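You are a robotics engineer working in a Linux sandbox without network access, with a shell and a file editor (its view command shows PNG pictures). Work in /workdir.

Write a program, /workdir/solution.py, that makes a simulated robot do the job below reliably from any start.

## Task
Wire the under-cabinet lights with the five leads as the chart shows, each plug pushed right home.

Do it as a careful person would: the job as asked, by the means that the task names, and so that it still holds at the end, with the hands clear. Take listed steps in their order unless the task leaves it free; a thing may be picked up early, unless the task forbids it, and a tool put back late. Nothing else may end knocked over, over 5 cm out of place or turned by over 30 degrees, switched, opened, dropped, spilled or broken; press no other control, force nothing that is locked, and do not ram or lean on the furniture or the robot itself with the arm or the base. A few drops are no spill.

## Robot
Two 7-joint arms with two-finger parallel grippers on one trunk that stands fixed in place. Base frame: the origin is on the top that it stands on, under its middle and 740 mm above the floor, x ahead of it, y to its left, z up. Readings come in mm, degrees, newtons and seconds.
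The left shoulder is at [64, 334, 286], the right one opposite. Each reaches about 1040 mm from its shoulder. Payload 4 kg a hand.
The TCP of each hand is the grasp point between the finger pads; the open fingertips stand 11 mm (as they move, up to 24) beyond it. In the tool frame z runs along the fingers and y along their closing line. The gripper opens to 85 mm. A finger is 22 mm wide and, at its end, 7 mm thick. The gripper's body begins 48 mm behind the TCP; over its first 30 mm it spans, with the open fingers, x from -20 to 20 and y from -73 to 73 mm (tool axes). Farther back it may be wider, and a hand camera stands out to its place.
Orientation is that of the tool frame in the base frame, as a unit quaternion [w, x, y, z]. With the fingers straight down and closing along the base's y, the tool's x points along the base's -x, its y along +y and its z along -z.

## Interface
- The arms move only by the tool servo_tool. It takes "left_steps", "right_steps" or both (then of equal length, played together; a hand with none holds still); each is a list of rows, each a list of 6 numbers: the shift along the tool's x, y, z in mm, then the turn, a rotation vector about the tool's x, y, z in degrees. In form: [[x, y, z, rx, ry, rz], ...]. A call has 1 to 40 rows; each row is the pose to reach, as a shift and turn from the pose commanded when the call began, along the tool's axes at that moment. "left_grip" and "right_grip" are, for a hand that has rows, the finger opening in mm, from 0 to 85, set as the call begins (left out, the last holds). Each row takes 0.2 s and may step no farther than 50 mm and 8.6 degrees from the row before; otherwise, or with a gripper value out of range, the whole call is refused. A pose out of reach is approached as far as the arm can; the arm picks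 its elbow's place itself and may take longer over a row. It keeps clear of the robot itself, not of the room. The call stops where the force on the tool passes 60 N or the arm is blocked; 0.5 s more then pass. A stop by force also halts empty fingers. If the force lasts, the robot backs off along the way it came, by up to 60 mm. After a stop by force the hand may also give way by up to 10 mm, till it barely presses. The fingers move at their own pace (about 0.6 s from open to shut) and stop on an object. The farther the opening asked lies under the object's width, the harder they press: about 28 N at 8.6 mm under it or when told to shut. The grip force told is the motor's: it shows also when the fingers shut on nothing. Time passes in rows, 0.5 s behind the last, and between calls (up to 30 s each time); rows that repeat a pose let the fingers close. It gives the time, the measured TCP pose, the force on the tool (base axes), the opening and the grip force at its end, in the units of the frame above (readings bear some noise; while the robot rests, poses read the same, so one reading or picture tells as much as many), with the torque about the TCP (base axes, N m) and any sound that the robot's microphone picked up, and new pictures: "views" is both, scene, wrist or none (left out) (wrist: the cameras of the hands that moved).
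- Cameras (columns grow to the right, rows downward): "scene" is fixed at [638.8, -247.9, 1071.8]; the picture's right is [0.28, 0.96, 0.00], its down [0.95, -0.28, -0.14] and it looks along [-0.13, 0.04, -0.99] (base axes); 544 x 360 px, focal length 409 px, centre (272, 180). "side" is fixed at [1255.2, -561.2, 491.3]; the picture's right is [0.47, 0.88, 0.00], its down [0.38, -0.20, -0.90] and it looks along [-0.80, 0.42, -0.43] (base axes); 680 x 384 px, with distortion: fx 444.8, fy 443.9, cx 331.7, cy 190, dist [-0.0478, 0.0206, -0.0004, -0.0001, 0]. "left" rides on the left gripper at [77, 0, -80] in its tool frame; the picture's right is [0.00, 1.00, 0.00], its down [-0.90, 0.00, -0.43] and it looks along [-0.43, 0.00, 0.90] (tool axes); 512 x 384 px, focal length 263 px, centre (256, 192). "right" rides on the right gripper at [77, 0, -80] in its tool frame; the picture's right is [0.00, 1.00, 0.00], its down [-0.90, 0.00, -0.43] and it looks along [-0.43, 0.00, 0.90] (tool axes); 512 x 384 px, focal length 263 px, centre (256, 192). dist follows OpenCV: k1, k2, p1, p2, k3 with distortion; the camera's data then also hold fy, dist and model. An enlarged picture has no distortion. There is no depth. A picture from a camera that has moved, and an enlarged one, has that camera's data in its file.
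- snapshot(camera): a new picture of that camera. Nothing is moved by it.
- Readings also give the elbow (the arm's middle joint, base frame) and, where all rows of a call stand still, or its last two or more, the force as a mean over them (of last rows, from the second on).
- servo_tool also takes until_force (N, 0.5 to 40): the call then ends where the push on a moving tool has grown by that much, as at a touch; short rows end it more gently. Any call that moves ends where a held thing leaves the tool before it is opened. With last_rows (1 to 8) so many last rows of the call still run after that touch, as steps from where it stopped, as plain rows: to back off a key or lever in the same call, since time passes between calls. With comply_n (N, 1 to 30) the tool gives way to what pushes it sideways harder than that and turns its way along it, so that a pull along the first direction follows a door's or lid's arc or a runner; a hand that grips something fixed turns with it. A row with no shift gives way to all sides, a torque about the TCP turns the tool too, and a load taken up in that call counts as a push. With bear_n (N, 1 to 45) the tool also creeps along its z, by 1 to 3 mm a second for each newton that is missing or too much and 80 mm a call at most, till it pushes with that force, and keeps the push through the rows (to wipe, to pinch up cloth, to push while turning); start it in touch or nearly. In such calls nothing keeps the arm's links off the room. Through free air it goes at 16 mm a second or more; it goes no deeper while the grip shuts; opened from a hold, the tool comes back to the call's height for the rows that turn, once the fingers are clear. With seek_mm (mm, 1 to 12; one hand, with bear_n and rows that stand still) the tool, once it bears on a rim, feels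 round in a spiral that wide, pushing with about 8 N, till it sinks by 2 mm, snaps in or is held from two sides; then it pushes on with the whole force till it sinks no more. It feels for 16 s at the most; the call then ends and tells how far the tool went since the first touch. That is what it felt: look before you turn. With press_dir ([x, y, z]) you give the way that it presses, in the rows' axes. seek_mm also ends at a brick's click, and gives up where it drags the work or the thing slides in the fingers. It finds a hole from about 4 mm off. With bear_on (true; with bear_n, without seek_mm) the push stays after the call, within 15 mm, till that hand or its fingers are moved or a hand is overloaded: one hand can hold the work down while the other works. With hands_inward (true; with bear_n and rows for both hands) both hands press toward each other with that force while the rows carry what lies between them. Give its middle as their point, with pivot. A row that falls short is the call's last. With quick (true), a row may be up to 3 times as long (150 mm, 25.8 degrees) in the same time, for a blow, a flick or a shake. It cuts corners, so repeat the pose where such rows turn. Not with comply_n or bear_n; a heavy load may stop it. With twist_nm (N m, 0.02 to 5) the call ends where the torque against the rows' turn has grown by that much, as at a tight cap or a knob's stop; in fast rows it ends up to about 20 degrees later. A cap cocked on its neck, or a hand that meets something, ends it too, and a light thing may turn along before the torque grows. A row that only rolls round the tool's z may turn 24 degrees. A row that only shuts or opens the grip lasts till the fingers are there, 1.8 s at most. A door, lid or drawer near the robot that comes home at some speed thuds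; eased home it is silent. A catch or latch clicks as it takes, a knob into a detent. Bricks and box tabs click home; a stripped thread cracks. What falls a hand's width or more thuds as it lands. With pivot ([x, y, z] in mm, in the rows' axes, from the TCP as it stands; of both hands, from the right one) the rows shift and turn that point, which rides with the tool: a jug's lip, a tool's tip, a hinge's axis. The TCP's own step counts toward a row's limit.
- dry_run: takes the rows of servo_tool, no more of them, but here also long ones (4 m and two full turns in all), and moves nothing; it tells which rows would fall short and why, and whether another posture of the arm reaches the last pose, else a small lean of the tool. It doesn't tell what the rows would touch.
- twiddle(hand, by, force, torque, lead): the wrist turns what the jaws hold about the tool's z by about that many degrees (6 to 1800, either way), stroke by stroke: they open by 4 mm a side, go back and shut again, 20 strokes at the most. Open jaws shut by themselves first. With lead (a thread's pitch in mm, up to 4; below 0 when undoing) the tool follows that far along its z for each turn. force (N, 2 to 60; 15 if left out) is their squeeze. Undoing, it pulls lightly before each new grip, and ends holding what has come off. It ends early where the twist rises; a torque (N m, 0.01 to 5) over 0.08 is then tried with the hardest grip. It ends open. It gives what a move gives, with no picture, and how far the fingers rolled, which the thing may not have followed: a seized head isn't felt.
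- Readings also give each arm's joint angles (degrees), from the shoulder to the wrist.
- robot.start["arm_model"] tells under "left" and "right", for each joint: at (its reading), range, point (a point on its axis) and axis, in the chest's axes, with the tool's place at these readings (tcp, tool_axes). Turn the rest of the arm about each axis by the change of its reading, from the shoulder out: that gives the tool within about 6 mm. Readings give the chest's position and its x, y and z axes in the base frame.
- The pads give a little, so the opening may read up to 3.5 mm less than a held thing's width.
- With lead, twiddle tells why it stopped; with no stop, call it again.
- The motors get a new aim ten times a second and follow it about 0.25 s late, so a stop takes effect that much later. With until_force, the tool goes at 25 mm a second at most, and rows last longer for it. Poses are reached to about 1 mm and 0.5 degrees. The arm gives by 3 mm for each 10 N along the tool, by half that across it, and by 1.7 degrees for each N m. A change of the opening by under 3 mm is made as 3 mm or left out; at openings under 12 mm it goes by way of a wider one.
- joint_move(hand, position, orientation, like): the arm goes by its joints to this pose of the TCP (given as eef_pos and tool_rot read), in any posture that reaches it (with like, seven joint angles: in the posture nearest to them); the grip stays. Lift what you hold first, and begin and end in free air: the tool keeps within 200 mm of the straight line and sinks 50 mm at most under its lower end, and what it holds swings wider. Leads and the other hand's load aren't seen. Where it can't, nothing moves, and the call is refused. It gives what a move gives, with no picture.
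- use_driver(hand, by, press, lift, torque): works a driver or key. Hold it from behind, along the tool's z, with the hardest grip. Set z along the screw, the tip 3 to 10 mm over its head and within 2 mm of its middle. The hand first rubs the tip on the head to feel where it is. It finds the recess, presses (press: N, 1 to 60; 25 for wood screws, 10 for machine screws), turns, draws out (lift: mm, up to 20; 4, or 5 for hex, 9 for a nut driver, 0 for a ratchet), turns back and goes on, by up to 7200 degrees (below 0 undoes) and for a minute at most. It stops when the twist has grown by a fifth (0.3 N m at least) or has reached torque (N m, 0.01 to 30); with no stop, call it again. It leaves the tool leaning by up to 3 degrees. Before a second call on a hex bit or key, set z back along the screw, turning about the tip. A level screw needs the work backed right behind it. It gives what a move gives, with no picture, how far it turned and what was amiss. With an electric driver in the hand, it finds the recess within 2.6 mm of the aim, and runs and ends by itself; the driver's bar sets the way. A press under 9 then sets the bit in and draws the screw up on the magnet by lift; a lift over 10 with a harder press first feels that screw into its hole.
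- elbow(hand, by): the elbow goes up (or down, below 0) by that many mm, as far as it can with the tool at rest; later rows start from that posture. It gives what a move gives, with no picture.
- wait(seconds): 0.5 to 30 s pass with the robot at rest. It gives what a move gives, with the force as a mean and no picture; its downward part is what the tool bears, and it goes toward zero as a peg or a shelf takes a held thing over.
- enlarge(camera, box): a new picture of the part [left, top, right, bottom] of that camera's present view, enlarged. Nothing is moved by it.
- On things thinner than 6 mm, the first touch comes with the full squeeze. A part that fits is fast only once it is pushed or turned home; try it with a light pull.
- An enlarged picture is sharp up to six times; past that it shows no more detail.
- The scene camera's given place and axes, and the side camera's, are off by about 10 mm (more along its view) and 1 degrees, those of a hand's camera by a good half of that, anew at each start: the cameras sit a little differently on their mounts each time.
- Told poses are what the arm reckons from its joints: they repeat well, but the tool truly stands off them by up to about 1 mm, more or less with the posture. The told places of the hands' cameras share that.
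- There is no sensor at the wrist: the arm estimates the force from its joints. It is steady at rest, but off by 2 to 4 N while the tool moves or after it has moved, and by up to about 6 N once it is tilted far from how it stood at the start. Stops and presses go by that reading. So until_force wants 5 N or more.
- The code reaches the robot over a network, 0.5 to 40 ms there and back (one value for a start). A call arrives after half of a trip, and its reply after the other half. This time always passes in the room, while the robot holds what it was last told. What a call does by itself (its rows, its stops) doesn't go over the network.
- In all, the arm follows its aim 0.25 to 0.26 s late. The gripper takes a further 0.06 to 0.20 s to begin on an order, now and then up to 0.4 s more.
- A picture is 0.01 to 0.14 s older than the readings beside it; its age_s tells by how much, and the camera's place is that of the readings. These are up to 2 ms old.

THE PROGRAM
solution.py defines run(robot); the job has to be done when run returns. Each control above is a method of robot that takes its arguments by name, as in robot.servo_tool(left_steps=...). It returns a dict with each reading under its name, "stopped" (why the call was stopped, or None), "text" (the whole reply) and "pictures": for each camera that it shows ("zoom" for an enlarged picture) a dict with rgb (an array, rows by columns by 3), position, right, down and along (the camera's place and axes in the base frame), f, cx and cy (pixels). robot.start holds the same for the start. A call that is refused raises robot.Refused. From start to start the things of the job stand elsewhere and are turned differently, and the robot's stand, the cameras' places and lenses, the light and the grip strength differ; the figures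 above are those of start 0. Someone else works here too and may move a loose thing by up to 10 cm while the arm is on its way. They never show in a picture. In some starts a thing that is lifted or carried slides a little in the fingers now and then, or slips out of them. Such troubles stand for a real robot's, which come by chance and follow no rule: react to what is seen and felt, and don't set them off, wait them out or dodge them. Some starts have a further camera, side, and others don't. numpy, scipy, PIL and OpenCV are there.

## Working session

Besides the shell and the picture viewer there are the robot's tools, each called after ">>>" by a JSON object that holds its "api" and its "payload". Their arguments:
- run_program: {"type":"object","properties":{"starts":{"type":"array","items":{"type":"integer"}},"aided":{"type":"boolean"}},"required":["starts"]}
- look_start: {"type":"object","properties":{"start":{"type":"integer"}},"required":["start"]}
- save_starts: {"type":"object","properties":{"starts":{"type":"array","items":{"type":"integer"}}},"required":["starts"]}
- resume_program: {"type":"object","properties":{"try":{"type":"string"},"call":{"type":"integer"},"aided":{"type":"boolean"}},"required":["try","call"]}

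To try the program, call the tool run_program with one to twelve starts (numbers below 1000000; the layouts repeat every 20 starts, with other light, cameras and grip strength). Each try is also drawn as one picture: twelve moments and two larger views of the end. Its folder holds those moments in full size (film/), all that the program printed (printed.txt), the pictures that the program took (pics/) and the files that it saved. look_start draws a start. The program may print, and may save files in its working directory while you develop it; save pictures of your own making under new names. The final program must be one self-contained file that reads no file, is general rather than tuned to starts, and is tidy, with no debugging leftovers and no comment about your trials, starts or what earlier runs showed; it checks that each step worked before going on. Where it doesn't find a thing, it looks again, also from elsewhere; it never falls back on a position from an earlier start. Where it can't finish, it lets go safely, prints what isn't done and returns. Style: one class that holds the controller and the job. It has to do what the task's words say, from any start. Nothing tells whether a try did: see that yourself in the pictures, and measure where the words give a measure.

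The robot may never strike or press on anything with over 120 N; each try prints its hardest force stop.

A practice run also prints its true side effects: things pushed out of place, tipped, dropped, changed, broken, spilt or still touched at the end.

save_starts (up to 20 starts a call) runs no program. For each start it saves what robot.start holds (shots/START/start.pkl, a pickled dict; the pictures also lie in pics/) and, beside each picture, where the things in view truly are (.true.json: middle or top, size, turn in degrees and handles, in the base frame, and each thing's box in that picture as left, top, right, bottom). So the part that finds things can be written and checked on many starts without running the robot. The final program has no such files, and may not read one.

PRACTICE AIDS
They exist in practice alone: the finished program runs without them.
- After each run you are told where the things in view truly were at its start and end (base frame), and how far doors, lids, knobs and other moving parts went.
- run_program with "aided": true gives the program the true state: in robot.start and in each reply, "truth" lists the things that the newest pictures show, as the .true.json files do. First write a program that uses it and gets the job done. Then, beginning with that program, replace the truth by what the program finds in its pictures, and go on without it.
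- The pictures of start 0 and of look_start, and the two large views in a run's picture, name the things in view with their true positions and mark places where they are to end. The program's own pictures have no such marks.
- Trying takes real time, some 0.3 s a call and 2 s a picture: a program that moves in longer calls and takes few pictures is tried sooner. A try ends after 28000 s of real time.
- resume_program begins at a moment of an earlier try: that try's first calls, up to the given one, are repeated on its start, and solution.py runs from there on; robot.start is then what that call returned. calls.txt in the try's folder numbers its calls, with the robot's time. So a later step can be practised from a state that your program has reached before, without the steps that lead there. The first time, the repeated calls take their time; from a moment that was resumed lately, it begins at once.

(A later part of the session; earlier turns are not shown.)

View /workdir/runs/031_start166111/film.png

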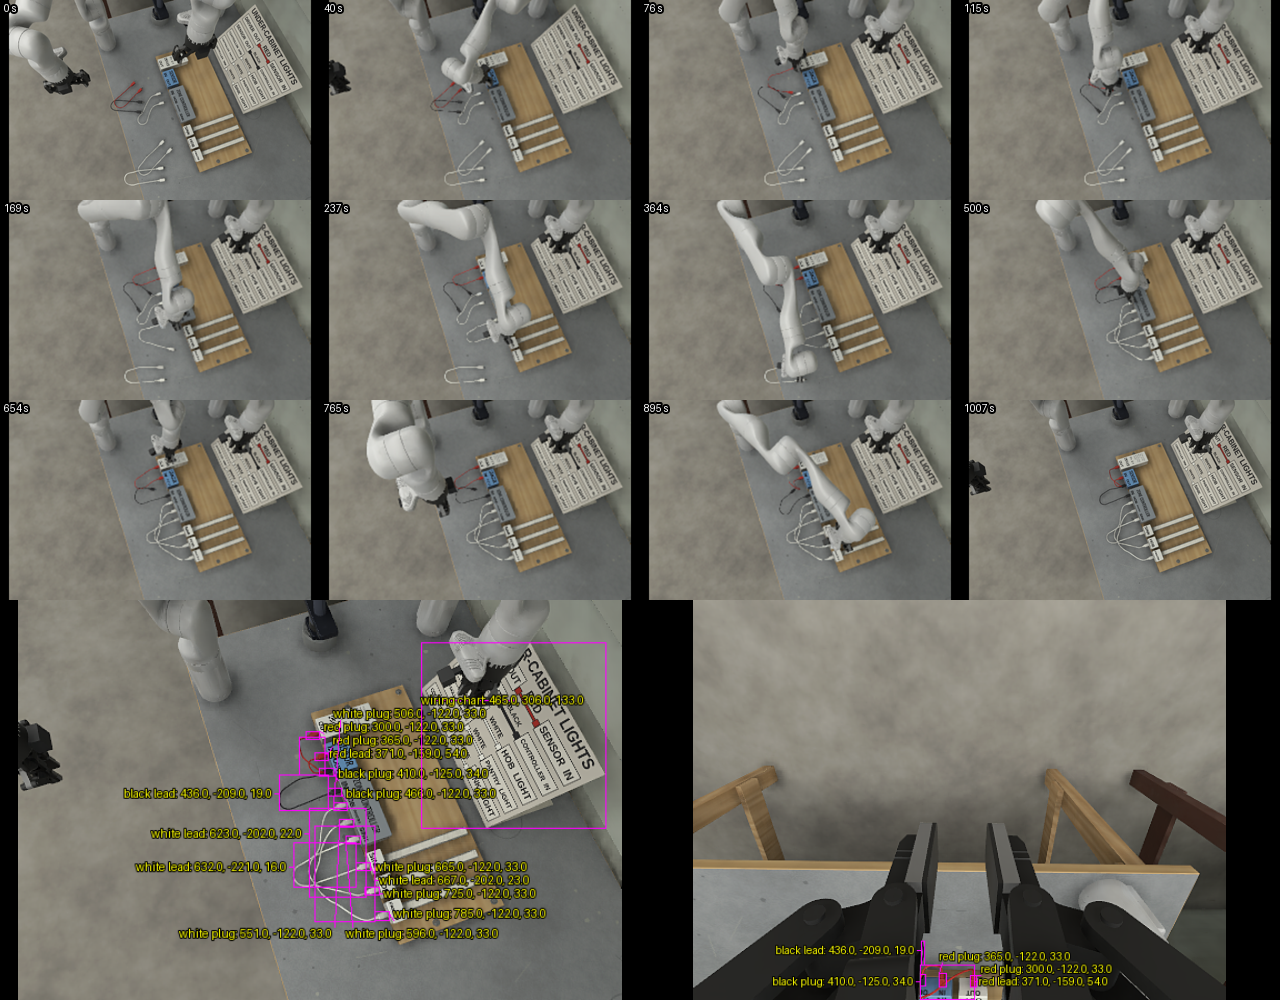

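```bash
cd /workdir && cp solution.py dev/final_v30.py && cp -r src src_v30 && ls runs/031_start166111 runs/031_start166111/film && cat runs/031_start166111/printed.txt && ls runs/031_start166111/pics | wc -l && wc -l src/*.py && head -c 1500 runs/031_start166111/calls.txt
```

```text
runs/031_start166111:
calls.txt
film
film.png
pics
printed.txt
solution.py

runs/031_start166111/film:
00_0s.png
01_40s.png
02_76s.png
03_115s.png
04_169s.png
05_237s.png
06_364s.png
07_500s.png
08_654s.png
09_765s.png
10_895s.png
11_1007s.png
Setback: the plug does not go home.
Setback: the plug does not go home.
Setback: the plug does not go home.
Setback: the fingers don't get down.
Setback: the plug does not go home.
All five leads are in, and each plug is home.
380
   93 src/00_head.py
   40 src/10_geom.py
  247 src/20_arm.py
   82 src/30_cam.py
  210 src/40_board.py
  168 src/50_plugs.py
  154 src/55_cords.py
   54 src/60_survey.py
  316 src/70_hands.py
  148 src/75_room.py
  218 src/80_job.py
 1730 total
1 3.8 s servo_tool
2 7.9 s servo_tool
3 7.9 s snapshot
4 9.5 s servo_tool
5 11.6 s servo_tool
6 11.7 s snapshot
7 13.5 s servo_tool
8 13.5 s snapshot
9 15.9 s servo_tool
10 15.9 s snapshot
11 18.9 s servo_tool
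12 18.9 s snapshot
13 21.6 s servo_tool
14 21.6 s snapshot
15 26.4 s servo_tool
16 28.9 s servo_tool
17 29.0 s snapshot
18 31.3 s servo_tool
19 31.3 s snapshot
20 34.5 s servo_tool
21 34.5 s snapshot
22 37.4 s servo_tool
23 37.4 s snapshot
24 39.6 s servo_tool
25 39.6 s snapshot
26 43.2 s servo_tool
27 46.4 s servo_tool
28 46.4 s enlarge
29 46.4 s enlarge
30 46.4 s enlarge
31 46.5 s enlarge
32 46.5 s enlarge
33 46.5 s enlarge
34 50.1 s dry_run
35 53.2 s servo_tool
36 53.2 s enlarge
37 55.3 s servo_tool
38 58.6 s servo_tool
39 60.2 s servo_tool
40 61.9 s servo_tool
41 64.5 s servo_tool
42 70.4 s servo_tool
43 71.9 s servo_tool
44 72.9 s servo_tool
45 74.2 s servo_tool
46 75.1 s servo_tool
47 76.0 s servo_tool
48 77.0 s servo_tool
49 77.9 s servo_tool
50 78.8 s servo_tool
51 79.8 s servo_tool
52 80.7 s servo_tool
53 81.6 s servo_tool
54 82.5 s servo_tool
55 83.5 s servo_tool
56 84.6 s servo_tool
57 86.1 s servo_tool
58 88.2 s servo_tool
59 92.0 s servo_tool
60 93.5 s servo_tool
61 93.5 s enlarge
62 97.3 s servo_tool
63 97.3 s enlarge
64 97.3 s enlarge
65 97.4 s enlarge
66 97.4 s enlarge
67 97.4 s enlarge
68 97.4 s enlarge
69 100.8 s dry_run
70 103.7 s servo_tool
71 103.7 s enlarge
72 105.7 s servo_tool
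73 109.1 s servo_tool
74 110.8 s servo_tool
75 112.7 s servo_tool
76 1
```

```bash
cd /workdir && cat src/00_head.py src/10_geom.py src/20_arm.py
```

```text
"""Wire the under-cabinet lights with the five leads, as the chart shows.

The chart joins the driver to the sensor in red, the sensor to the controller in black, and
each zone of the controller in white to the light of the same name.

The board is found in the pictures, each hand camera is calibrated on its sockets, and the
names over the sockets are matched. Then, plug by plug: survey the leads from above, follow
their cords, look closely at the plug, grip it, carry it to its socket, push it home and check
its seat.

Lengths are in mm, angles in degrees, forces in N. The board frame has its origin on the bench
under the driver's socket, u along the row of sockets, v into the sockets and z up. A plug's
frame has its origin in the middle of its body and x along its pin.
"""
import collections
import contextlib
import functools
import itertools
from types import SimpleNamespace

import cv2
import numpy as np
from scipy.optimize import least_squares
from scipy.spatial.transform import Rotation

HANDS = ("left", "right")
UP = np.array([0.0, 0.0, 1.0])

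# The board: outline and box tops as (u0, u1, v0, v1), and the sockets' places along its front.
BOARD = (-67.0, 557.0, 0.0, 270.0)
BOARD_TOP, BOX_TOP, SOCKET_Z, LABEL_Z = 20.0, 58.0, 33.0, 50.5
SENSOR_BOX = (45.0, 129.0, 0.0, 60.0)
OTHER_BOXES = ((-29, 29, 0, 150), (144, 319, 0, 74), (340, 390, 0, 35), (400, 450, 0, 35),
               (460, 510, 0, 35))
SOCKET_U = np.array([0.0, 65.0, 109.0, 166.0, 206.0, 251.0, 296.0, 365.0, 425.0, 485.0])
SOCKET_NAMES = ("the driver's output", "the sensor's input", "the sensor's output", "the controller's input",
                "the first zone", "the second zone", "the third zone",
                "the first light", "the second light", "the third light")
DRIVER_OUT, SENSOR_IN, SENSOR_OUT, CONTROLLER_IN = range(4)
ZONE_SOCKETS, LIGHT_SOCKETS = (4, 5, 6), (7, 8, 9)

# A plug along its own x, and the cord between the two plugs of a lead.
PIN_TIP, BODY_END, TAIL = 22.0, 12.0, -22.0
HALF_WIDTH, EDGE_RADIUS, CORD_RADIUS = 6.5, 2.0, 2.0
PLUG_SCORE, CLOSE_SCORE, CORD_COST = 0.34, 0.44, 150.0
CORD_LENGTH = {"red": 282.0, "black": 282.0, "white": 334.0}
PIN = PIN_TIP - BODY_END

# The part of the bench that is surveyed, and the part where plugs may be laid down.
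BENCH = (-200.0, 760.0, -400.0, 40.0)
LAYING = (-100.0, 600.0, -200.0, -70.0)

# The gripper, and how far its camera may be off its told place and axes.
MOUNT_ERROR = np.array([4.0, 4.0, 10.0, 0.7, 0.7, 0.7])
FINGER_REACH, FINGER_HALF_WIDTH, FINGER_THICKNESS, OPEN = 24.3, 11.0, 7.0, 21.0
GRIP_Z, GRIP_BEHIND, MOST_LEAN = 28.6, 3.0, 30

# Heights of a carried plug: over the bench, and over finished leads, whose cords may stand up.
CARRY_Z, CROSSING_Z = 54.0, 88.0

# Heights of the hand over a plug, of a hand clear of all cords, and of the camera for a close look.
HOVER_Z, CLEAR_Z, EYE_Z = 90.0, 165.0, 188.0

# Pushing home, and the gaps that a plug may seem to leave: at first sight, and when pushed again.
FIRM_PUSH, PUSH_LIMIT = 21.0, 46.0
HOME_GAP, PUSHED_GAP, CREEP = 3.0, 4.5, 1.0

ROUNDS = 60


class Setback(Exception):
    """A step did not work; the job goes on from a fresh look."""


class Electrician:
    """Controller of both arms, and the wiring job."""

    def __init__(self, robot):
        self.robot = robot
        self.state = robot.start
        self.sounds = []
        self.command = {hand: self.measured(hand) for hand in HANDS}
        self.arm = {hand: self.arm_geometry(hand) for hand in HANDS}
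        self.mount = {hand: np.zeros(6) for hand in HANDS}
        self.sockets = {}
        self.origin, self.board_yaw = None, None
        self.pairs = []
        self.seated, self.unchecked, self.home_gaps = {}, set(), {}
        self.plan, self.plugs = None, []
        self.doubts, self.beliefs = {}, {}
        self.held = None
        self.attempts, self.tries = [], collections.Counter()

    # ------------------------------------------------------------------ geometry

    @staticmethod
    def turn(axis, degrees):
        """Rotation matrix about a unit axis."""
        return Rotation.from_rotvec(np.radians(degrees) * np.asarray(axis, float)).as_matrix()

    @staticmethod
    def wrap(degrees):
        return (degrees + 180.0) % 360.0 - 180.0

    @staticmethod
    def bearing(vector):
        return float(np.degrees(np.arctan2(vector[1], vector[0])))

    @staticmethod
    def level(degrees):
        """Level unit vector with this bearing."""
        return np.array([np.cos(np.radians(degrees)), np.sin(np.radians(degrees)), 0.0])

    @staticmethod
    def frame(yaw, pitch=0.0, roll=0.0):
        """Axes whose x has this bearing and rises by pitch, rolled about that x."""
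        return Rotation.from_euler("ZYX", [yaw, -pitch, roll], degrees=True).as_matrix()

    def tool_axes(self, heading, pitch=0.0):
        """Fingers down, camera looking toward the heading, fingers swung forward by pitch."""
        return self.frame(heading, pitch) @ np.diag([-1.0, 1.0, -1.0])

    def from_board(self, points):
        return self.origin + np.asarray(points, float) @ self.frame(self.board_yaw).T

    def to_board(self, points):
        return (np.asarray(points, float) - self.origin) @ self.frame(self.board_yaw)

    @property
    def inward(self):
        """Bearing along which a plug goes into its socket."""
        return self.board_yaw + 90.0

    # ------------------------------------------------------------------ arms

    def arm_geometry(self, hand):
        model = self.robot.start["arm_model"][hand]
        points = np.array(model["point"])
        chest = np.array(self.robot.start["chest position"])
        shoulder, elbow, wrist = points[1], points[3], points[5]
        return SimpleNamespace(
            shoulder=chest + np.array([points[0][0], points[0][1], shoulder[2]]),
            upper=np.linalg.norm(elbow - shoulder), fore=np.linalg.norm(wrist - elbow),
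            tool=np.linalg.norm(np.array(model["tcp"]) - wrist),
            swing_sign=np.sign(model["axis"][0][2]),
            roll_sign=np.sign(np.dot(model["axis"][6], -np.array(model["tool_axes"])[2])))

    def measured(self, hand):
        w, x, y, z = self.state[hand + "_tool_rot"]
        return (np.array(self.state[hand + "_eef_pos"], float),
                Rotation.from_quat([x, y, z, w]).as_matrix())

    def opening(self, hand):
        return self.state[hand + "_gripper_width"]

    def force(self, hand):
        return np.array(self.state[hand + "_wrist_force"], float)

    def arm_coordinates(self, hand, pose):
        """Wrist radius, bearing and height, the tool's twist, and its lean in the arm's plane.

        The twist is the camera's heading from the arm's plane. The last joint's stop lies
        about where it is 0 or 360, so no turn passes there.
        """
        position, axes = pose
        arm = self.arm[hand]
        wrist = position - arm.tool * axes[:, 2] - arm.shoulder
        azimuth = self.bearing(wrist)
        swing = np.cross(-UP, axes[:, 2])
        size = np.linalg.norm(swing)
        lean = swing / max(size, 1e-9) * np.arctan2(size, -axes[2, 2])
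        upright = Rotation.from_rotvec(-lean).as_matrix() @ axes
        twist = (self.bearing(-upright[:, 0]) - azimuth) % 360.0
        lean = np.degrees(self.frame(azimuth).T @ lean)
        return np.array([np.hypot(wrist[0], wrist[1]), azimuth, wrist[2], twist, *lean[:2]])

    def reachable(self, hand, pose):
        """Whether the arm takes this pose with room to spare in elbow and wrist."""
        arm = self.arm[hand]
        radius, azimuth, height, twist, _, _ = self.arm_coordinates(hand, pose)
        span = np.hypot(radius, height)
        bend = (span ** 2 - arm.upper ** 2 - arm.fore ** 2) / (2 * arm.upper * arm.fore)
        if not np.cos(np.radians(139)) < bend < np.cos(np.radians(24)):
            return False
        dip = np.arccos((span ** 2 + arm.fore ** 2 - arm.upper ** 2) / (2 * span * arm.fore))
        slope = np.arctan2(height, radius) - dip
        forearm = self.level(azimuth) * np.cos(slope) + UP * np.sin(slope)
        wrist_bend = np.degrees(np.arccos(np.clip(forearm @ pose[1][:, 2], -1, 1)))
        return radius > 200 and abs(azimuth) < 110 and wrist_bend < 109 and 22 < twist < 338

    def off_the_stop(self, hand, point, heading, margin):
        """The nearest heading of a hand over a point that keeps so far from the wrist's stop."""
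        azimuth = self.bearing(point - self.arm[hand].shoulder)
        return azimuth + np.clip((heading - azimuth) % 360, margin, 360 - margin)

    def within_reach(self, hand, pose, about, most=30, axis=None):
        """The pose leaned about a point by the least angle that the arm needs, or None."""
        if axis is None:
            axis = self.level(self.bearing(about - self.arm[hand].shoulder) + 90)
        for angle in sorted(range(-most, most + 1, 2), key=abs):
            lean = self.turn(axis, angle)
            leaned = (about + lean @ (pose[0] - about), lean @ pose[1])
            if self.reachable(hand, leaned):
                return leaned
        return None

    def path(self, hand, start, goal, step, straight=False):
        """Poses from start to goal that keep off the wrist's stop.

        They swing round the shoulder, unless the way is to be straight.
        """
        a, b = self.arm_coordinates(hand, start), self.arm_coordinates(hand, goal)
        if start is self.command[hand]:
            joint = self.state[hand + "_joint angles"][6]
            by_joint = 180.0 + self.arm[hand].roll_sign * joint
            a[3] = by_joint + self.wrap(a[3] - by_joint)
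        shoulder = self.arm[hand].shoulder
        first, last = (np.array([np.hypot(p[0], p[1]), self.bearing(p), p[2]])
                       for p in (start[0] - shoulder, goal[0] - shoulder))
        length = np.linalg.norm((last - first) * (1, np.radians(max(first[0], last[0])), 1))
        spin = (abs(b[1] + b[3] - a[1] - a[3]) + np.linalg.norm(b[4:] - a[4:])
                + 0.5 * abs(b[1] - a[1]) * (np.linalg.norm([a[4:], b[4:]]) > 2))
        count = int(max(1, np.ceil(length / step), np.ceil(spin / 7.5)))
        poses = []
        for t in np.arange(1, count) / count:
            _, plane, _, twist, *lean = a + t * (b - a)
            lean = Rotation.from_rotvec(self.frame(plane) @ np.radians([*lean, 0.0]))
            radius, azimuth, height = first + t * (last - first)
            position = (start[0] + t * (goal[0] - start[0]) if straight
                        else shoulder + radius * self.level(azimuth) + height * UP)
            poses.append((position, lean.as_matrix() @ self.tool_axes(plane + twist)))
        return poses + [goal]

    def route(self, hand, goals, step, straight=False):
        """Poses from the present one by way of these."""
        starts = [self.command[hand], *goals]
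        return [pose for start, goal in zip(starts, goals)
                for pose in self.path(hand, start, goal, step, straight)]

    def rows(self, hand, poses):
        """Poses as rows of servo_tool."""
        position, axes = self.command[hand]
        return [np.r_[axes.T @ (p - position),
                      Rotation.from_matrix(axes.T @ r).as_rotvec(degrees=True)].tolist()
                for p, r in poses]

    def servo(self, hand, poses, grip=None, **options):
        """Play poses, in as many calls as they need; return why it stopped, or None."""
        while poses:
            rows = self.rows(hand, poses[:40])
            turns = [np.linalg.norm(row[3:]) < 170 for row in rows]
            rows = rows if all(turns) else rows[:turns.index(False)]
            arguments = {hand + "_steps": rows, **options}
            if grip is not None:
                arguments[hand + "_grip"] = float(grip)
            try:
                self.state = self.robot.servo_tool(**arguments)
            except self.robot.Refused as refusal:
                raise Setback(f"the {hand} arm refuses to move ({refusal})") from refusal
            heard = [line for line in self.state["text"].splitlines() if line.startswith("heard")]
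            self.sounds += heard
            if any("pop" in sound for sound in heard):
                self.unchecked |= set(self.seated)
            self.command[hand], poses = poses[len(rows) - 1], poses[len(rows):]
            if self.state["stopped"] or "bear_n" in options:
                self.command[hand] = self.measured(hand)
                return self.state["stopped"]
        return None

    def miss(self, hand, pose):
        """How far the tool is from a pose, in mm and in degrees."""
        position, axes = self.measured(hand)
        return (np.linalg.norm(position - pose[0]),
                np.degrees(Rotation.from_matrix(axes.T @ pose[1]).magnitude()))

    def go(self, hand, goals, step, straight=True, **options):
        """One go by way of these poses; an arm that falls short goes on from where it is."""
        stopped = self.servo(hand, self.route(hand, goals, step, straight) + [goals[-1]], **options)
        off, angle = self.miss(hand, goals[-1])
        if off > 1.5 or angle > 0.6:
            self.command[hand] = self.measured(hand)
        return stopped

    def feel(self, hand, goal, force, step=5.0):
        """Go straight toward a pose till the force grows by so much; tell whether it did."""
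        return self.go(hand, [goal], step, until_force=force) is not None

    def ease(self, hand, goal, force):
        """Go straight to a pose, unless the force keeps growing on the way; tell whether it got there."""
        stuck_at = None
        for _ in range(8):
            if not self.feel(hand, goal, force, 12.0):
                return True
            position = self.measured(hand)[0]
            stuck = stuck_at is not None and np.linalg.norm(position - stuck_at) < 8
            if stuck or (self.held and not self.holds_plug(hand)):
                break
            stuck_at = position
        return False

    def move(self, hand, *goals, step=40.0, straight=False, grip=None, within=None):
        """Go through free air by way of these poses, and end within so many mm of the last."""
        way_back = [*goals[-2::-1], self.command[hand]]
        for _ in range(4):
            stopped = self.go(hand, goals, step, straight, grip=grip)
            if stopped:
                raise Setback(f"the {hand} arm {stopped}")
            if np.linalg.norm(self.force(hand)) > 15:
                self.go(hand, way_back, step, straight)
                raise Setback(f"something holds the {hand} hand back")
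            off, angle = self.miss(hand, goals[-1])
            if off <= (within or 6.0) and angle <= (within or 6.0) / 2:
                return
            goals = goals[-1:]
        if within and (off > within + 2 or angle > 3):
            raise Setback(f"the {hand} arm fell {off:.0f} mm and {angle:.0f} degrees short")

    def travel(self, hand, goal, grip=None, clearance=CLEAR_Z, within=None):
        """Take an empty hand to a pose: straight up, across above the board and the cords, and down."""
        goals = [(position + UP * (clearance - position[2]), axes)
                 for position, axes in (self.command[hand], goal) if position[2] < clearance - 3]
        self.move(hand, *goals, goal, grip=grip, within=within)

    def feasible(self, hand, goals):
        """Whether the robot itself finds the way through these poses in reach."""
        poses = self.route(hand, goals, 200.0)
        poses = [pose for k, pose in enumerate(poses)
                 if k % 4 == 3 or any(pose is goal for goal in goals)]
        rows = np.array(self.rows(hand, poses[:40]))
        for before, turn in itertools.pairwise(rows[:, 3:]):
            other_way = turn * (1 - 360 / max(np.linalg.norm(turn), 1e-6))
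            if np.linalg.norm(other_way - before) < np.linalg.norm(turn - before):
                turn[:] = other_way
        try:
            reply = self.robot.dry_run(**{hand + "_steps": rows.tolist()})
        except self.robot.Refused:
            return True
        return "fall short" not in reply["text"]

    def grip(self, hand, width):
        self.servo(hand, [self.command[hand]] * 4, width)

    def aloft(self, hand, azimuth, radius=420.0, height=310.0):
        """A place high over the bench, seen from a shoulder."""
        return self.arm[hand].shoulder * (1, 1, 0) + radius * self.level(azimuth) + height * UP

    def park(self, hand):
        """Take a hand up and away from the leads, but not toward the wall."""
        work = self.from_board([(u, v, 0) for u in range(-100, 601, 100) for v in (0, -200)])

        def merit(azimuth):
            spot = self.aloft(hand, azimuth)
            room = np.linalg.norm((work - spot)[:, :2], axis=1).min()
            return min(room, 330) - 3 * max(0, self.to_board(spot)[1] - 260) - 0.3 * abs(azimuth)

        azimuth = max(range(-60, 61, 5), key=merit)
        spot = self.aloft(hand, azimuth)
        if np.linalg.norm(self.measured(hand)[0] - spot) > 20:
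            heading = self.off_the_stop(hand, spot, self.inward, 60)
            self.travel(hand, (spot, self.tool_axes(heading)), clearance=200)

    def unwind(self, hand):
        """Bring an arm that has wound round at the shoulder back to its plain posture."""
        joints = self.state[hand + "_joint angles"]
        if joints[1] > -5 and abs(joints[2]) < 80:
            return
        azimuth = self.bearing(self.from_board((250, -150, 0)) - self.arm[hand].shoulder)
        self.travel(hand, (self.aloft(hand, azimuth, 450, 380), self.tool_axes(azimuth + 180)), clearance=200)
        with contextlib.suppress(self.robot.Refused):
            self.state = self.robot.joint_move(
                hand=hand, position=list(self.state[hand + "_eef_pos"]),
                orientation=list(self.state[hand + "_tool_rot"]),
                like=[float(self.arm[hand].swing_sign * azimuth), 25, 0, 75, 0, 80, 0])
        self.command[hand] = self.measured(hand)

    def take_turn(self, hand):
        """Leave the bench to this hand."""
        self.park(HANDS[1 - HANDS.index(hand)])
        self.unwind(hand)
```

```bash
cd /workdir && cat src/70_hands.py src/75_room.py
```

```text
    # ------------------------------------------------------------------ poses round a plug

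    @staticmethod
    @functools.cache
    def leans(most):
        """Rolls and pitches of a hand, the most upright first and those over the pin last.

        Fingers that are rolled far would squeeze a plug out from between them.
        """
        leans = [(roll, pitch) for roll, pitch in itertools.product(range(-54, 55, 3), repeat=2)
                 if np.hypot(roll, pitch) <= most and abs(roll) <= max(12, most / 2 - 3)]
        return sorted(leans, key=lambda lean: (lean[1] < 0, np.hypot(*lean)))

    def upright_pose(self, hand, point, yaw, flip, most, height):
        """The most upright tool pose that straddles a thing lying along yaw, or None."""
        heading = yaw + 180 * flip
        if abs(self.wrap(self.off_the_stop(hand, point, heading, 24) - heading)) > 0.1:
            return None
        for roll, pitch in self.leans(most):
            axes = self.frame(yaw, 0, roll) @ self.frame(0, pitch) @ self.tool_axes(180 * flip)
            sag = np.abs(axes[2, :2]) @ (FINGER_HALF_WIDTH - 2, OPEN / 2 + FINGER_THICKNESS - 2)
            behind = max(height, FINGER_REACH + sag + 0.7 * (sag > 0)) - HALF_WIDTH
            pose = self.backed((point * (1, 1, 0) + HALF_WIDTH * UP, axes), behind)
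            if self.reachable(hand, pose):
                return pose
        return None

    def grasp_pose(self, hand, position, yaw, flip, most=MOST_LEAN):
        """The tool pose that takes a lying plug, from behind or flipped, or None."""
        return self.upright_pose(hand, position - GRIP_BEHIND * self.level(yaw), yaw, flip, most, GRIP_Z)

    def hold_of(self, pose, position, yaw):
        """A lying plug's pose in the tool frame, once the fingers have shut and set it square."""
        ahead = pose[1].T @ self.level(yaw) * (1, 0, 1)
        ahead /= np.linalg.norm(ahead)
        side = np.array([0.0, -np.sign(ahead[0]), 0.0])
        roll = abs(pose[1][2, 1])
        height = EDGE_RADIUS + (HALF_WIDTH - EDGE_RADIUS) * (roll + np.sqrt(1 - roll ** 2))
        middle = pose[1].T @ (position * (1, 1, 0) + height * UP - pose[0])
        return middle * (1, 0, 1), np.column_stack([ahead, side, np.cross(ahead, side)])

    def holding(self, hold, position, yaw):
        """The tool pose that keeps a held plug level at this place."""
        axes = self.frame(yaw) @ hold[1].T
        return position - axes @ hold[0], axes

    def home_pose(self, hand, hold, socket):
        """The tool pose with the held plug home in a socket, rolled as the arm needs, or None."""
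        seat = self.seat(socket, hand)
        over_the_board = hold[1][2, 0] < -0.04
        return None if over_the_board else self.within_reach(
            hand, self.holding(hold, seat, self.inward), seat, 16, self.level(self.inward))

    @staticmethod
    def shifted(pose, shift):
        return pose[0] + shift, pose[1]

    def backed(self, pose, distance):
        """The pose drawn back along its fingers."""
        return self.shifted(pose, -distance * pose[1][:, 2])

    @staticmethod
    def lean_of(pose):
        return np.degrees(np.arccos(np.clip(-pose[1][2, 2], -1, 1)))

    # ------------------------------------------------------------------ a close look

    def look_down(self, hand, position, heading):
        """A fine plan view round a place, from as nearly above it as the arm allows."""
        heading = self.off_the_stop(hand, position, heading, 40)
        for most, behind in itertools.product((32, 50), (15, 45, 77)):
            eye = position * (1, 1, 0) - behind * self.level(heading) + EYE_Z * UP
            pose = self.within_reach(hand, self.camera_pose(hand, eye, heading, 0), position, most)
            if pose:
                self.travel(hand, pose, grip=OPEN)
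                u, v, _ = self.to_board(position)
                return self.plan_view([self.look_at(hand, position, 2.2)],
                                      (u - 70, u + 70, v - 70, v + 70), 0.33)
        raise Setback(f"the {hand} hand can't look down on a plug")

    def find_again(self, plan, plug, turned=0.0):
        """The plug as a close view shows it, near where it was taken to be."""
        seen, yaws = plug, plug.yaw + turned + np.arange(-16, 17, 8)
        for _ in range(2):
            seen = self.fit_plug(plan, plug.colour, seen.position, yaws, 9.0, (1.2, 2.4))
        return self.refine_plug(plan, seen)

    def look_closely(self, hand, plug, flip):
        """Hover over a plug and find it exactly: returns it and the view."""
        for _ in range(2):
            plan = self.look_down(hand, plug.position, plug.yaw + 180 * flip)
            seen = self.find_again(plan, plug)
            if seen.score < max(CLOSE_SCORE, self.find_again(plan, plug, 180).score):
                break
            if np.linalg.norm(seen.position - plug.position) < 12:
                return seen, plan
            plug = seen
        self.tries["misled"] += 1
        raise Setback(f"the {plug.colour} plug does not lie as it seemed to")

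    def clutter(self, plan, plug, width):
        """Square millimetres of other things beside a plug's body, up to width from its axis."""
        along = np.arange(-FINGER_HALF_WIDTH - 2, FINGER_HALF_WIDTH + 2.1) - GRIP_BEHIND
        points = self.grid(along, np.arange(-width, width + 0.1), CORD_RADIUS - HALF_WIDTH)
        itself, near = (self.cover(plan, plug.position, plug.yaw, grow) for grow in (2.0, 6.0))
        shadow = near & (plan.tint["black"] > 0.6)
        pixels = self.project(plan, plug.position + points @ self.frame(plug.yaw).T)
        return float(self.sample((self.things(plan) & ~itself & ~shadow).astype(np.float32), pixels).sum())

    @staticmethod
    def things(plan):
        """Which pixels of the bench show a lead."""
        return (np.maximum.reduce(list(plan.tint.values())) > 0.6) & plan.bench

    def fingers_fit(self, plug, known):
        """Whether open fingers round a plug clear the board and all other plugs."""
        extent = (FINGER_HALF_WIDTH + 1.5, OPEN / 2 + FINGER_THICKNESS + 1.5)
        fingers = self.grid(*(np.linspace(-e, e, 9) for e in extent), 0) - (GRIP_BEHIND, 0, 0)
        fingers = plug.position + fingers @ self.frame(plug.yaw).T
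        u, v, _ = self.to_board(fingers).T
        if np.any((v > -1) & (u > BOARD[0] - 2) & (u < BOARD[1] + 2)):
            return False
        for other in self.plugs:
            x, y, _ = ((fingers - other.position) @ self.frame(other.yaw)).T
            if other is not known and np.any((x > TAIL + 3) & (x < PIN_TIP) & (abs(y) < HALF_WIDTH)):
                return False
        return True

    # ------------------------------------------------------------------ taking and carrying

    def holds_plug(self, hand):
        return abs(self.opening(hand) - 2 * HALF_WIDTH) < 2.0

    def reach_down(self, hand, pose):
        """Bring the open fingers down to a pose, minding what they meet, and shut them."""
        self.travel(hand, self.backed(pose, HOVER_Z - GRIP_Z), grip=OPEN, within=1.6)
        for _ in range(2):
            if not self.feel(hand, pose, 8):
                break
        if self.miss(hand, pose)[0] > 3:
            raise Setback("the fingers don't get down")
        self.grip(hand, 0)

    def pick(self, hand, known, flip):
        """Grip a lying plug, press it flat on the bench and lift it."""
        insist = self.attempts_at(known.position) > 3
        self.attempts.append(known.position)
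        plug, plan = self.look_closely(hand, known, flip)
        if not self.fingers_fit(plug, known) or (self.clutter(plan, plug, 14) > 20 and not insist):
            self.attempts.append(known.position)
            raise Setback(f"something lies too close to the {plug.colour} plug")
        pose = self.grasp_pose(hand, plug.position, plug.yaw, flip, MOST_LEAN + 6)
        if pose is None:
            raise Setback(f"the {plug.colour} plug is out of reach")
        self.reach_down(hand, pose)
        gripped = self.measured(hand)
        if self.holds_plug(hand):
            self.feel(hand, self.shifted(pose, -14 * UP), 25, 2.0)
        if not self.holds_plug(hand):
            raise Setback(f"the fingers shut on {self.opening(hand):.0f} mm, not on a plug")
        pressed = self.shifted(gripped, (self.measured(hand)[0] - gripped[0]) * UP)
        self.held = SimpleNamespace(hand=hand, flip=flip, plug=known,
                                    hold=self.hold_of(pressed, plug.position, plug.yaw),
                                    force=6.0 + 3.0 * min(self.attempts_at(known.position) - 1, 3))
        lifted = self.shifted(pose, UP * (CARRY_Z - HALF_WIDTH))
        too_near = self.to_board(plug.position)[1] + 45
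        self.carry(lifted)
        if too_near > 0:
            self.carry(self.shifted(lifted, -too_near * self.level(self.inward)))

    def carry(self, goal):
        """Take the held plug straight to a pose, unless something holds it back."""
        arrived = self.ease(self.held.hand, goal, self.held.force)
        if not self.holds_plug(self.held.hand):
            raise Setback("the plug has slipped out of the fingers")
        if not arrived:
            raise Setback("something holds the plug back")

    def let_go(self, hand):
        """Open the fingers where they are and draw them out upward, round any cord that catches."""
        self.held = None
        self.grip(hand, OPEN)
        start = self.command[hand]
        low, out = (self.backed(start, (start[0][2] - height) / start[1][2, 2])
                    for height in (52, max(HOVER_Z, start[0][2])))
        high = self.shifted(out, UP * max(0, CLEAR_Z - out[0][2]))
        if self.ease(hand, out, 7) and self.ease(hand, high, 7):
            return
        for bearing in self.inward + np.array([180, 90, 270, 0]):
            aside = 22 * self.level(bearing)
            self.ease(hand, low, 7)
            self.ease(hand, self.shifted(low, aside), 7)
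            if all(self.ease(hand, self.shifted(pose, aside), 10) for pose in (out, high)):
                return
        raise Setback(f"a cord has caught on the {hand} hand")

    def put_down(self, position, yaw):
        """Lay the held plug on the bench."""
        hand = self.held.hand
        level = self.holding(self.held.hold, position + UP * 0.5, yaw)
        pose = self.within_reach(hand, level, position, 24, self.level(yaw)) or level
        self.carry(self.shifted(pose, UP * (CARRY_Z - HALF_WIDTH)))
        self.feel(hand, pose, 8)
        self.let_go(hand)

    # ------------------------------------------------------------------ into the socket

    def seek(self, hand, hold, axes):
        """Feel round for the hole with the pin, then set the plug straight in it."""
        pin = hold[0] + hold[1] @ (PIN_TIP - 2, 0, 0)
        self.servo(hand, [self.command[hand]] * 2, bear_n=10, seek_mm=7,
                   press_dir=(self.command[hand][1].T @ self.level(self.inward)).tolist())
        position, turned = self.measured(hand)
        self.servo(hand, self.route(hand, [(position + turned @ pin - axes @ pin, axes)], 3.0, True))

    def push_home(self, hand, hold, home):
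        """Push a gripped plug in, a little harder each time, and on past the snap; tell if it did snap.

        The hand gives way to the side and makes up for the tilt that the load gives the arm.
        """
        inward = self.level(self.inward)
        at_rest, sought, past_snap, self.sounds = self.force(hand), False, 0, []
        for _ in range(32):
            position, axes = self.measured(hand)
            load = self.force(hand) - at_rest
            push, depth = -load @ inward, PIN + (position - home[0]) @ inward
            past_snap += self.snapped()
            on_rim = push > 12 and depth < 3 and not past_snap
            done = (past_snap > 2 or (on_rim and sought)) and push > FIRM_PUSH
            if done or push > PUSH_LIMIT or depth > PIN + 8 or not self.holds_plug(hand):
                break
            if on_rim and not sought:
                self.seek(hand, hold, home[1])
                sought = True
                continue
            aim, aimed = self.command[hand]
            aside = (load + push * inward) * (push > 5)
            bend = Rotation.from_matrix(aimed @ axes.T).as_rotvec()
            goal = (aim + 3 * inward + 0.08 * aside, Rotation.from_rotvec(0.7 * bend).as_matrix() @ home[1])
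            if self.servo(hand, [goal] * 2):
                break
        self.servo(hand, self.route(hand, [(self.measured(hand)[0], home[1])], 6.0, True))
        return self.snapped()

    def snapped(self):
        return any("snap" in sound or "click" in sound for sound in self.sounds)

    def crosses_a_lead(self, hand, socket):
        """Whether the hand's way to a socket passes before a lead that is in at both ends."""
        way = self.to_board(self.measured(hand)[0])[0], SOCKET_U[socket]
        return any(SOCKET_U[first] < max(way) and min(way) < SOCKET_U[second]
                   for _, first, second in self.pairs if {first, second} <= set(self.seated))

    def insert(self, socket):
        """Bring the held plug before a socket, push it home and let go."""
        hand, hold, inward = self.held.hand, self.held.hold, self.level(self.inward)
        home = self.home_pose(hand, hold, socket)
        if home is None:
            raise Setback("the socket is out of reach")
        outside, before = (self.shifted(home, -(PIN + gap) * inward) for gap in (14, 4))
        height = CARRY_Z
        if self.crosses_a_lead(hand, socket):
            height = CROSSING_Z
            self.carry(self.shifted(self.command[hand], UP * (CROSSING_Z - CARRY_Z)))
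        self.carry(self.shifted(outside, UP * (height - SOCKET_Z)))
        self.carry(outside)
        self.move(hand, outside, straight=True, within=1.6)
        if self.feel(hand, self.shifted(before, 0.8 * (outside[0] - self.measured(hand)[0])), 7):
            self.move(hand, self.shifted(self.command[hand], -4 * inward), step=5, straight=True)
        self.seated[socket] = self.held.plug.colour
        self.unchecked |= set(self.seated) if len(self.seated) == len(SOCKET_U) else {socket}
        if self.push_home(hand, hold, home):
            self.let_go(hand)
            return
        self.servo(hand, self.route(hand, [outside], 3.0, True))
        if self.holds_plug(hand):
            self.carry(self.shifted(outside, UP * (CARRY_Z - SOCKET_Z)))
        raise Setback("the plug does not go home")

    def seat_gap(self, socket):
        """How far the plug stands out of a socket, by a close look; None where there is none."""
        hand = self.ready_hands()[0]
        self.take_turn(hand)
        plug = self.seated_plug(socket)
        plug.position = self.seat(socket, hand) - 3 * self.level(self.inward)
        seen = self.find_again(self.look_down(hand, plug.position, self.inward), plug)
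        along, across, _ = (self.seat(socket, hand) - seen.position) @ self.frame(self.inward)
        return along if seen.score > PLUG_SCORE and abs(across) < 4 else None

    def push_again(self, socket, gap):
        """Grip a plug that stands out of its socket, and push it home."""
        for hand, flip in itertools.product(self.ready_hands(), (False, True)):
            pose = (-GRIP_BEHIND * self.level(0) + GRIP_Z * UP, self.tool_axes(180 * flip))
            hold = self.hold_of(pose, HALF_WIDTH * UP, 0)
            home = self.home_pose(hand, hold, socket)
            if home:
                self.take_turn(hand)
                self.reach_down(hand, self.shifted(home, -(gap + 1) * self.level(self.inward)))
                self.push_home(hand, hold, home)
                self.let_go(hand)
                return

    def check_seat(self, socket):
        """Look at a plug that should be in; push again if it stands out, or has crept out."""
        gap = self.seat_gap(socket)
        limit = self.home_gaps.pop(socket, HOME_GAP - CREEP) + CREEP
        if gap is not None and gap > limit:
            self.push_again(socket, gap)
            gap, limit = self.seat_gap(socket), PUSHED_GAP
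        if gap is None:
            del self.seated[socket]
            self.unchecked.discard(socket)
        elif gap <= limit:
            self.home_gaps[socket] = gap
            self.unchecked.discard(socket)

    # ------------------------------------------------------------------ making room

    def attempts_at(self, position):
        """How often something was tried at this place."""
        return sum(np.linalg.norm((place - position)[:2]) < 12 for place in self.attempts)

    def cord_of(self, plug):
        """Points along a plug's cord from its tail on, as far as it is known."""
        if plug.cord is not None:
            return plug.cord
        return plug.position + np.outer(TAIL - np.arange(0, 30, 4), self.level(plug.yaw))

    def room_round(self, plug, stretch, avoid=None):
        """A function that tells for points how far they are from anything in the way.

        The plug and a stretch of its cord don't count; the inside of the loop avoid does.
        """
        plan = self.plan

        def pixels(points):
            return [np.round(self.project(plan, points)).astype(np.int32)]

        things = (self.things(plan) & ~self.cover(plan, plug.position, plug.yaw, 6.0)).astype(np.uint8)
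        cv2.polylines(things, pixels(stretch), False, 0, int(10 / plan.scale))
        things[~plan.bench] = 1
        for other in self.plugs:
            if other is not plug:
                things[self.cover(plan, other.position, other.yaw, 3.0)] = 1
        if avoid is not None:
            cv2.fillPoly(things, pixels(avoid), 1)
        room = cv2.distanceTransform(1 - things, cv2.DIST_L2, 5) * plan.scale
        return lambda points: self.sample(room, self.project(plan, np.atleast_2d(points))[None])[0]

    def free_spot(self, hand, flip, plug, near, avoid=None):
        """A clear place for a plug near a point, on its own side of its partner; or None."""
        spots = self.from_board(self.grid(np.arange(*LAYING[:2], 8), np.arange(*LAYING[2:], 8), HALF_WIDTH))
        spots = spots.reshape(-1, 3)
        room = self.room_round(plug, self.cord_of(plug)[:30], avoid)(spots)
        offsets = spots - plug.partner.position
        own_side = offsets @ self.level(self.bearing(plug.position - plug.partner.position)) > 45
        slack = np.linalg.norm(offsets, axis=1) < 0.75 * CORD_LENGTH[plug.colour]
        usable = (room > 22) & own_side & (slack | (plug.partner.socket is None))
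        costs = 0.3 * np.linalg.norm(spots - near, axis=1) - 6 * np.minimum(room, 36)
        return next((spot for spot in spots[usable][np.argsort(costs[usable])]
                     if self.grasp_pose(hand, spot, self.resting_yaw(plug), flip, 6)), None)

    def resting_yaw(self, plug):
        """A yaw to lay a plug at: toward the board, but not far from how its springy cord holds it."""
        return self.inward + np.clip(self.wrap(plug.yaw - self.inward), -30, 30)

    def lay_aside(self, plug, socket, avoid=None):
        """Lay a plug where it is clear and can be taken upright; tell whether there is a way."""
        options = []
        for hand, flip in itertools.product(self.ready_hands(), (False, True)):
            grasp = self.grasp_pose(hand, plug.position, plug.yaw, flip)
            if grasp and self.tries["laying", socket] < 3:
                options.append((self.lean_of(grasp) + 3 * flip + 2 * self.ready_hands().index(hand),
                                hand, flip, grasp))
        for _, hand, flip, grasp in sorted(options, key=lambda option: option[0]):
            spot = self.free_spot(hand, flip, plug, 0.75 * plug.position + 0.25 * self.seat(socket), avoid)
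            if spot is None:
                continue
            self.take_turn(hand)
            if self.feasible(hand, [self.backed(grasp, HOVER_Z), grasp]):
                self.tries["laying", socket] += 1
                self.pick(hand, plug, flip)
                self.put_down(spot, self.resting_yaw(plug))
                self.remember(plug, spot)
                return True
        return False

    def pulls(self, plug):
        """The ways to draw a plug along by its cord, as (cost, point, bearing, swing, end, plug's place)."""
        cord = self.cord_of(plug)
        room = self.room_round(plug, cord[:50])
        outmost = min(self.to_board(end.position)[1] for end in (plug, plug.partner))
        for k, swing, length in itertools.product(range(2, min(len(cord) - 1, 44), 2),
                                                  range(-100, 101, 25), (45, 70, 95)):
            bearing = self.bearing(cord[k + 1] - cord[k - 1])
            way = cord[k] + np.outer(np.linspace(0, length, 12), self.level(bearing + swing))
            u, v, _ = self.to_board(way[-1])
            slack = CORD_LENGTH[plug.colour] - 4 * k - np.linalg.norm(way[-1] - plug.partner.position)
            toward_the_edge = self.to_board(cord[k])[1] - v
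            may_fall = plug.partner.socket is None and toward_the_edge > max(0, outmost - LAYING[2])
            if may_fall or slack < 20 or not (LAYING[0] < u < LAYING[1] and LAYING[2] - 50 < v < LAYING[3]):
                continue
            track = np.vstack([plug.position, cord[:k], way])
            run = np.r_[0, np.cumsum(np.linalg.norm(np.diff(track, axis=0), axis=1))]
            place = np.array([np.interp(length, run, values) for values in track.T])
            rooms = room(np.vstack([way, place]))
            cost = (4 * max(0, 21 - rooms[0]) + 2 * max(0, 13 - rooms[:-1].min()) + 2 * max(0, 34 - rooms[-1])
                    + 0.2 * k + 0.04 * length + 0.04 * abs(swing) + 25 * self.attempts_at(cord[k]))
            yield cost, cord[k], bearing, swing, way[-1], place

    def tug(self, plug):
        """Draw a plug that can't be gripped into the open, by its cord; tell whether there is a way."""
        pulls = sorted(self.pulls(plug), key=lambda pull: pull[0])[:60] if self.tries["tugging"] < 14 else []
        for (_, point, bearing, swing, end, place), hand, flip in itertools.product(
                pulls, self.ready_hands(), (True, False)):
            start = self.upright_pose(hand, point, bearing, flip, 3, FINGER_REACH)
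            goal = start and self.upright_pose(hand, end, bearing + swing, flip, 12, FINGER_REACH + 7)
            if not goal or np.ptp([self.arm_coordinates(hand, pose)[3] for pose in (start, goal)]) > 140:
                continue
            self.attempts += [plug.position, point]
            self.tries["tugging"] += 1
            self.take_turn(hand)
            self.reach_down(hand, start)
            if self.opening(hand) < 0.8:
                raise Setback("the fingers have missed the cord")
            self.feel(hand, self.shifted(start, 7 * UP), 8)
            self.feel(hand, goal, 10, 10.0)
            self.let_go(hand)
            self.remember(plug, place)
            return True
        return False

    def distance(self, hand, plug):
        return np.linalg.norm(plug.position - self.arm[hand].shoulder)

    def nearest_hand(self, plug):
        return min(self.ready_hands(), key=lambda hand: self.distance(hand, plug))

    def sweep(self, plug):
        """Draw a plug that lies far off nearer, with shut fingers; tell whether there is a way."""
        hand = self.nearest_hand(plug)
        arm, room = self.arm[hand], self.room_round(plug, plug.position[None])
        outward = self.bearing(plug.position - arm.shoulder)
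        place = plug.position - 60 * self.level(outward)
        near = np.linalg.norm((plug.position - arm.shoulder)[:2]) < 0.9 * (arm.upper + arm.fore)
        if near or not LAYING[2] - 50 < self.to_board(place)[1] < -20 or self.tries["sweeping"] >= 6:
            return False
        for beyond, swing in itertools.product(range(26, 100, 4), (30, -30)):
            point = plug.position - 7 * self.level(plug.yaw) + beyond * self.level(outward)
            start = room(point)[0] > 15 and self.upright_pose(hand, point, outward + swing, False, 54, 0)
            if not start:
                continue
            self.tries["sweeping"] += 1
            self.take_turn(hand)
            self.travel(hand, self.backed(start, HOVER_Z - GRIP_Z), grip=0)
            self.feel(hand, self.backed(start, -8), 6)
            start = self.shifted(self.measured(hand), 2 * UP)
            for drawn in (0, beyond + 45, beyond + 33):
                self.ease(hand, self.shifted(start, -drawn * self.level(outward)), 8)
            self.let_go(hand)
            self.remember(plug, place)
            return True
        return False
```

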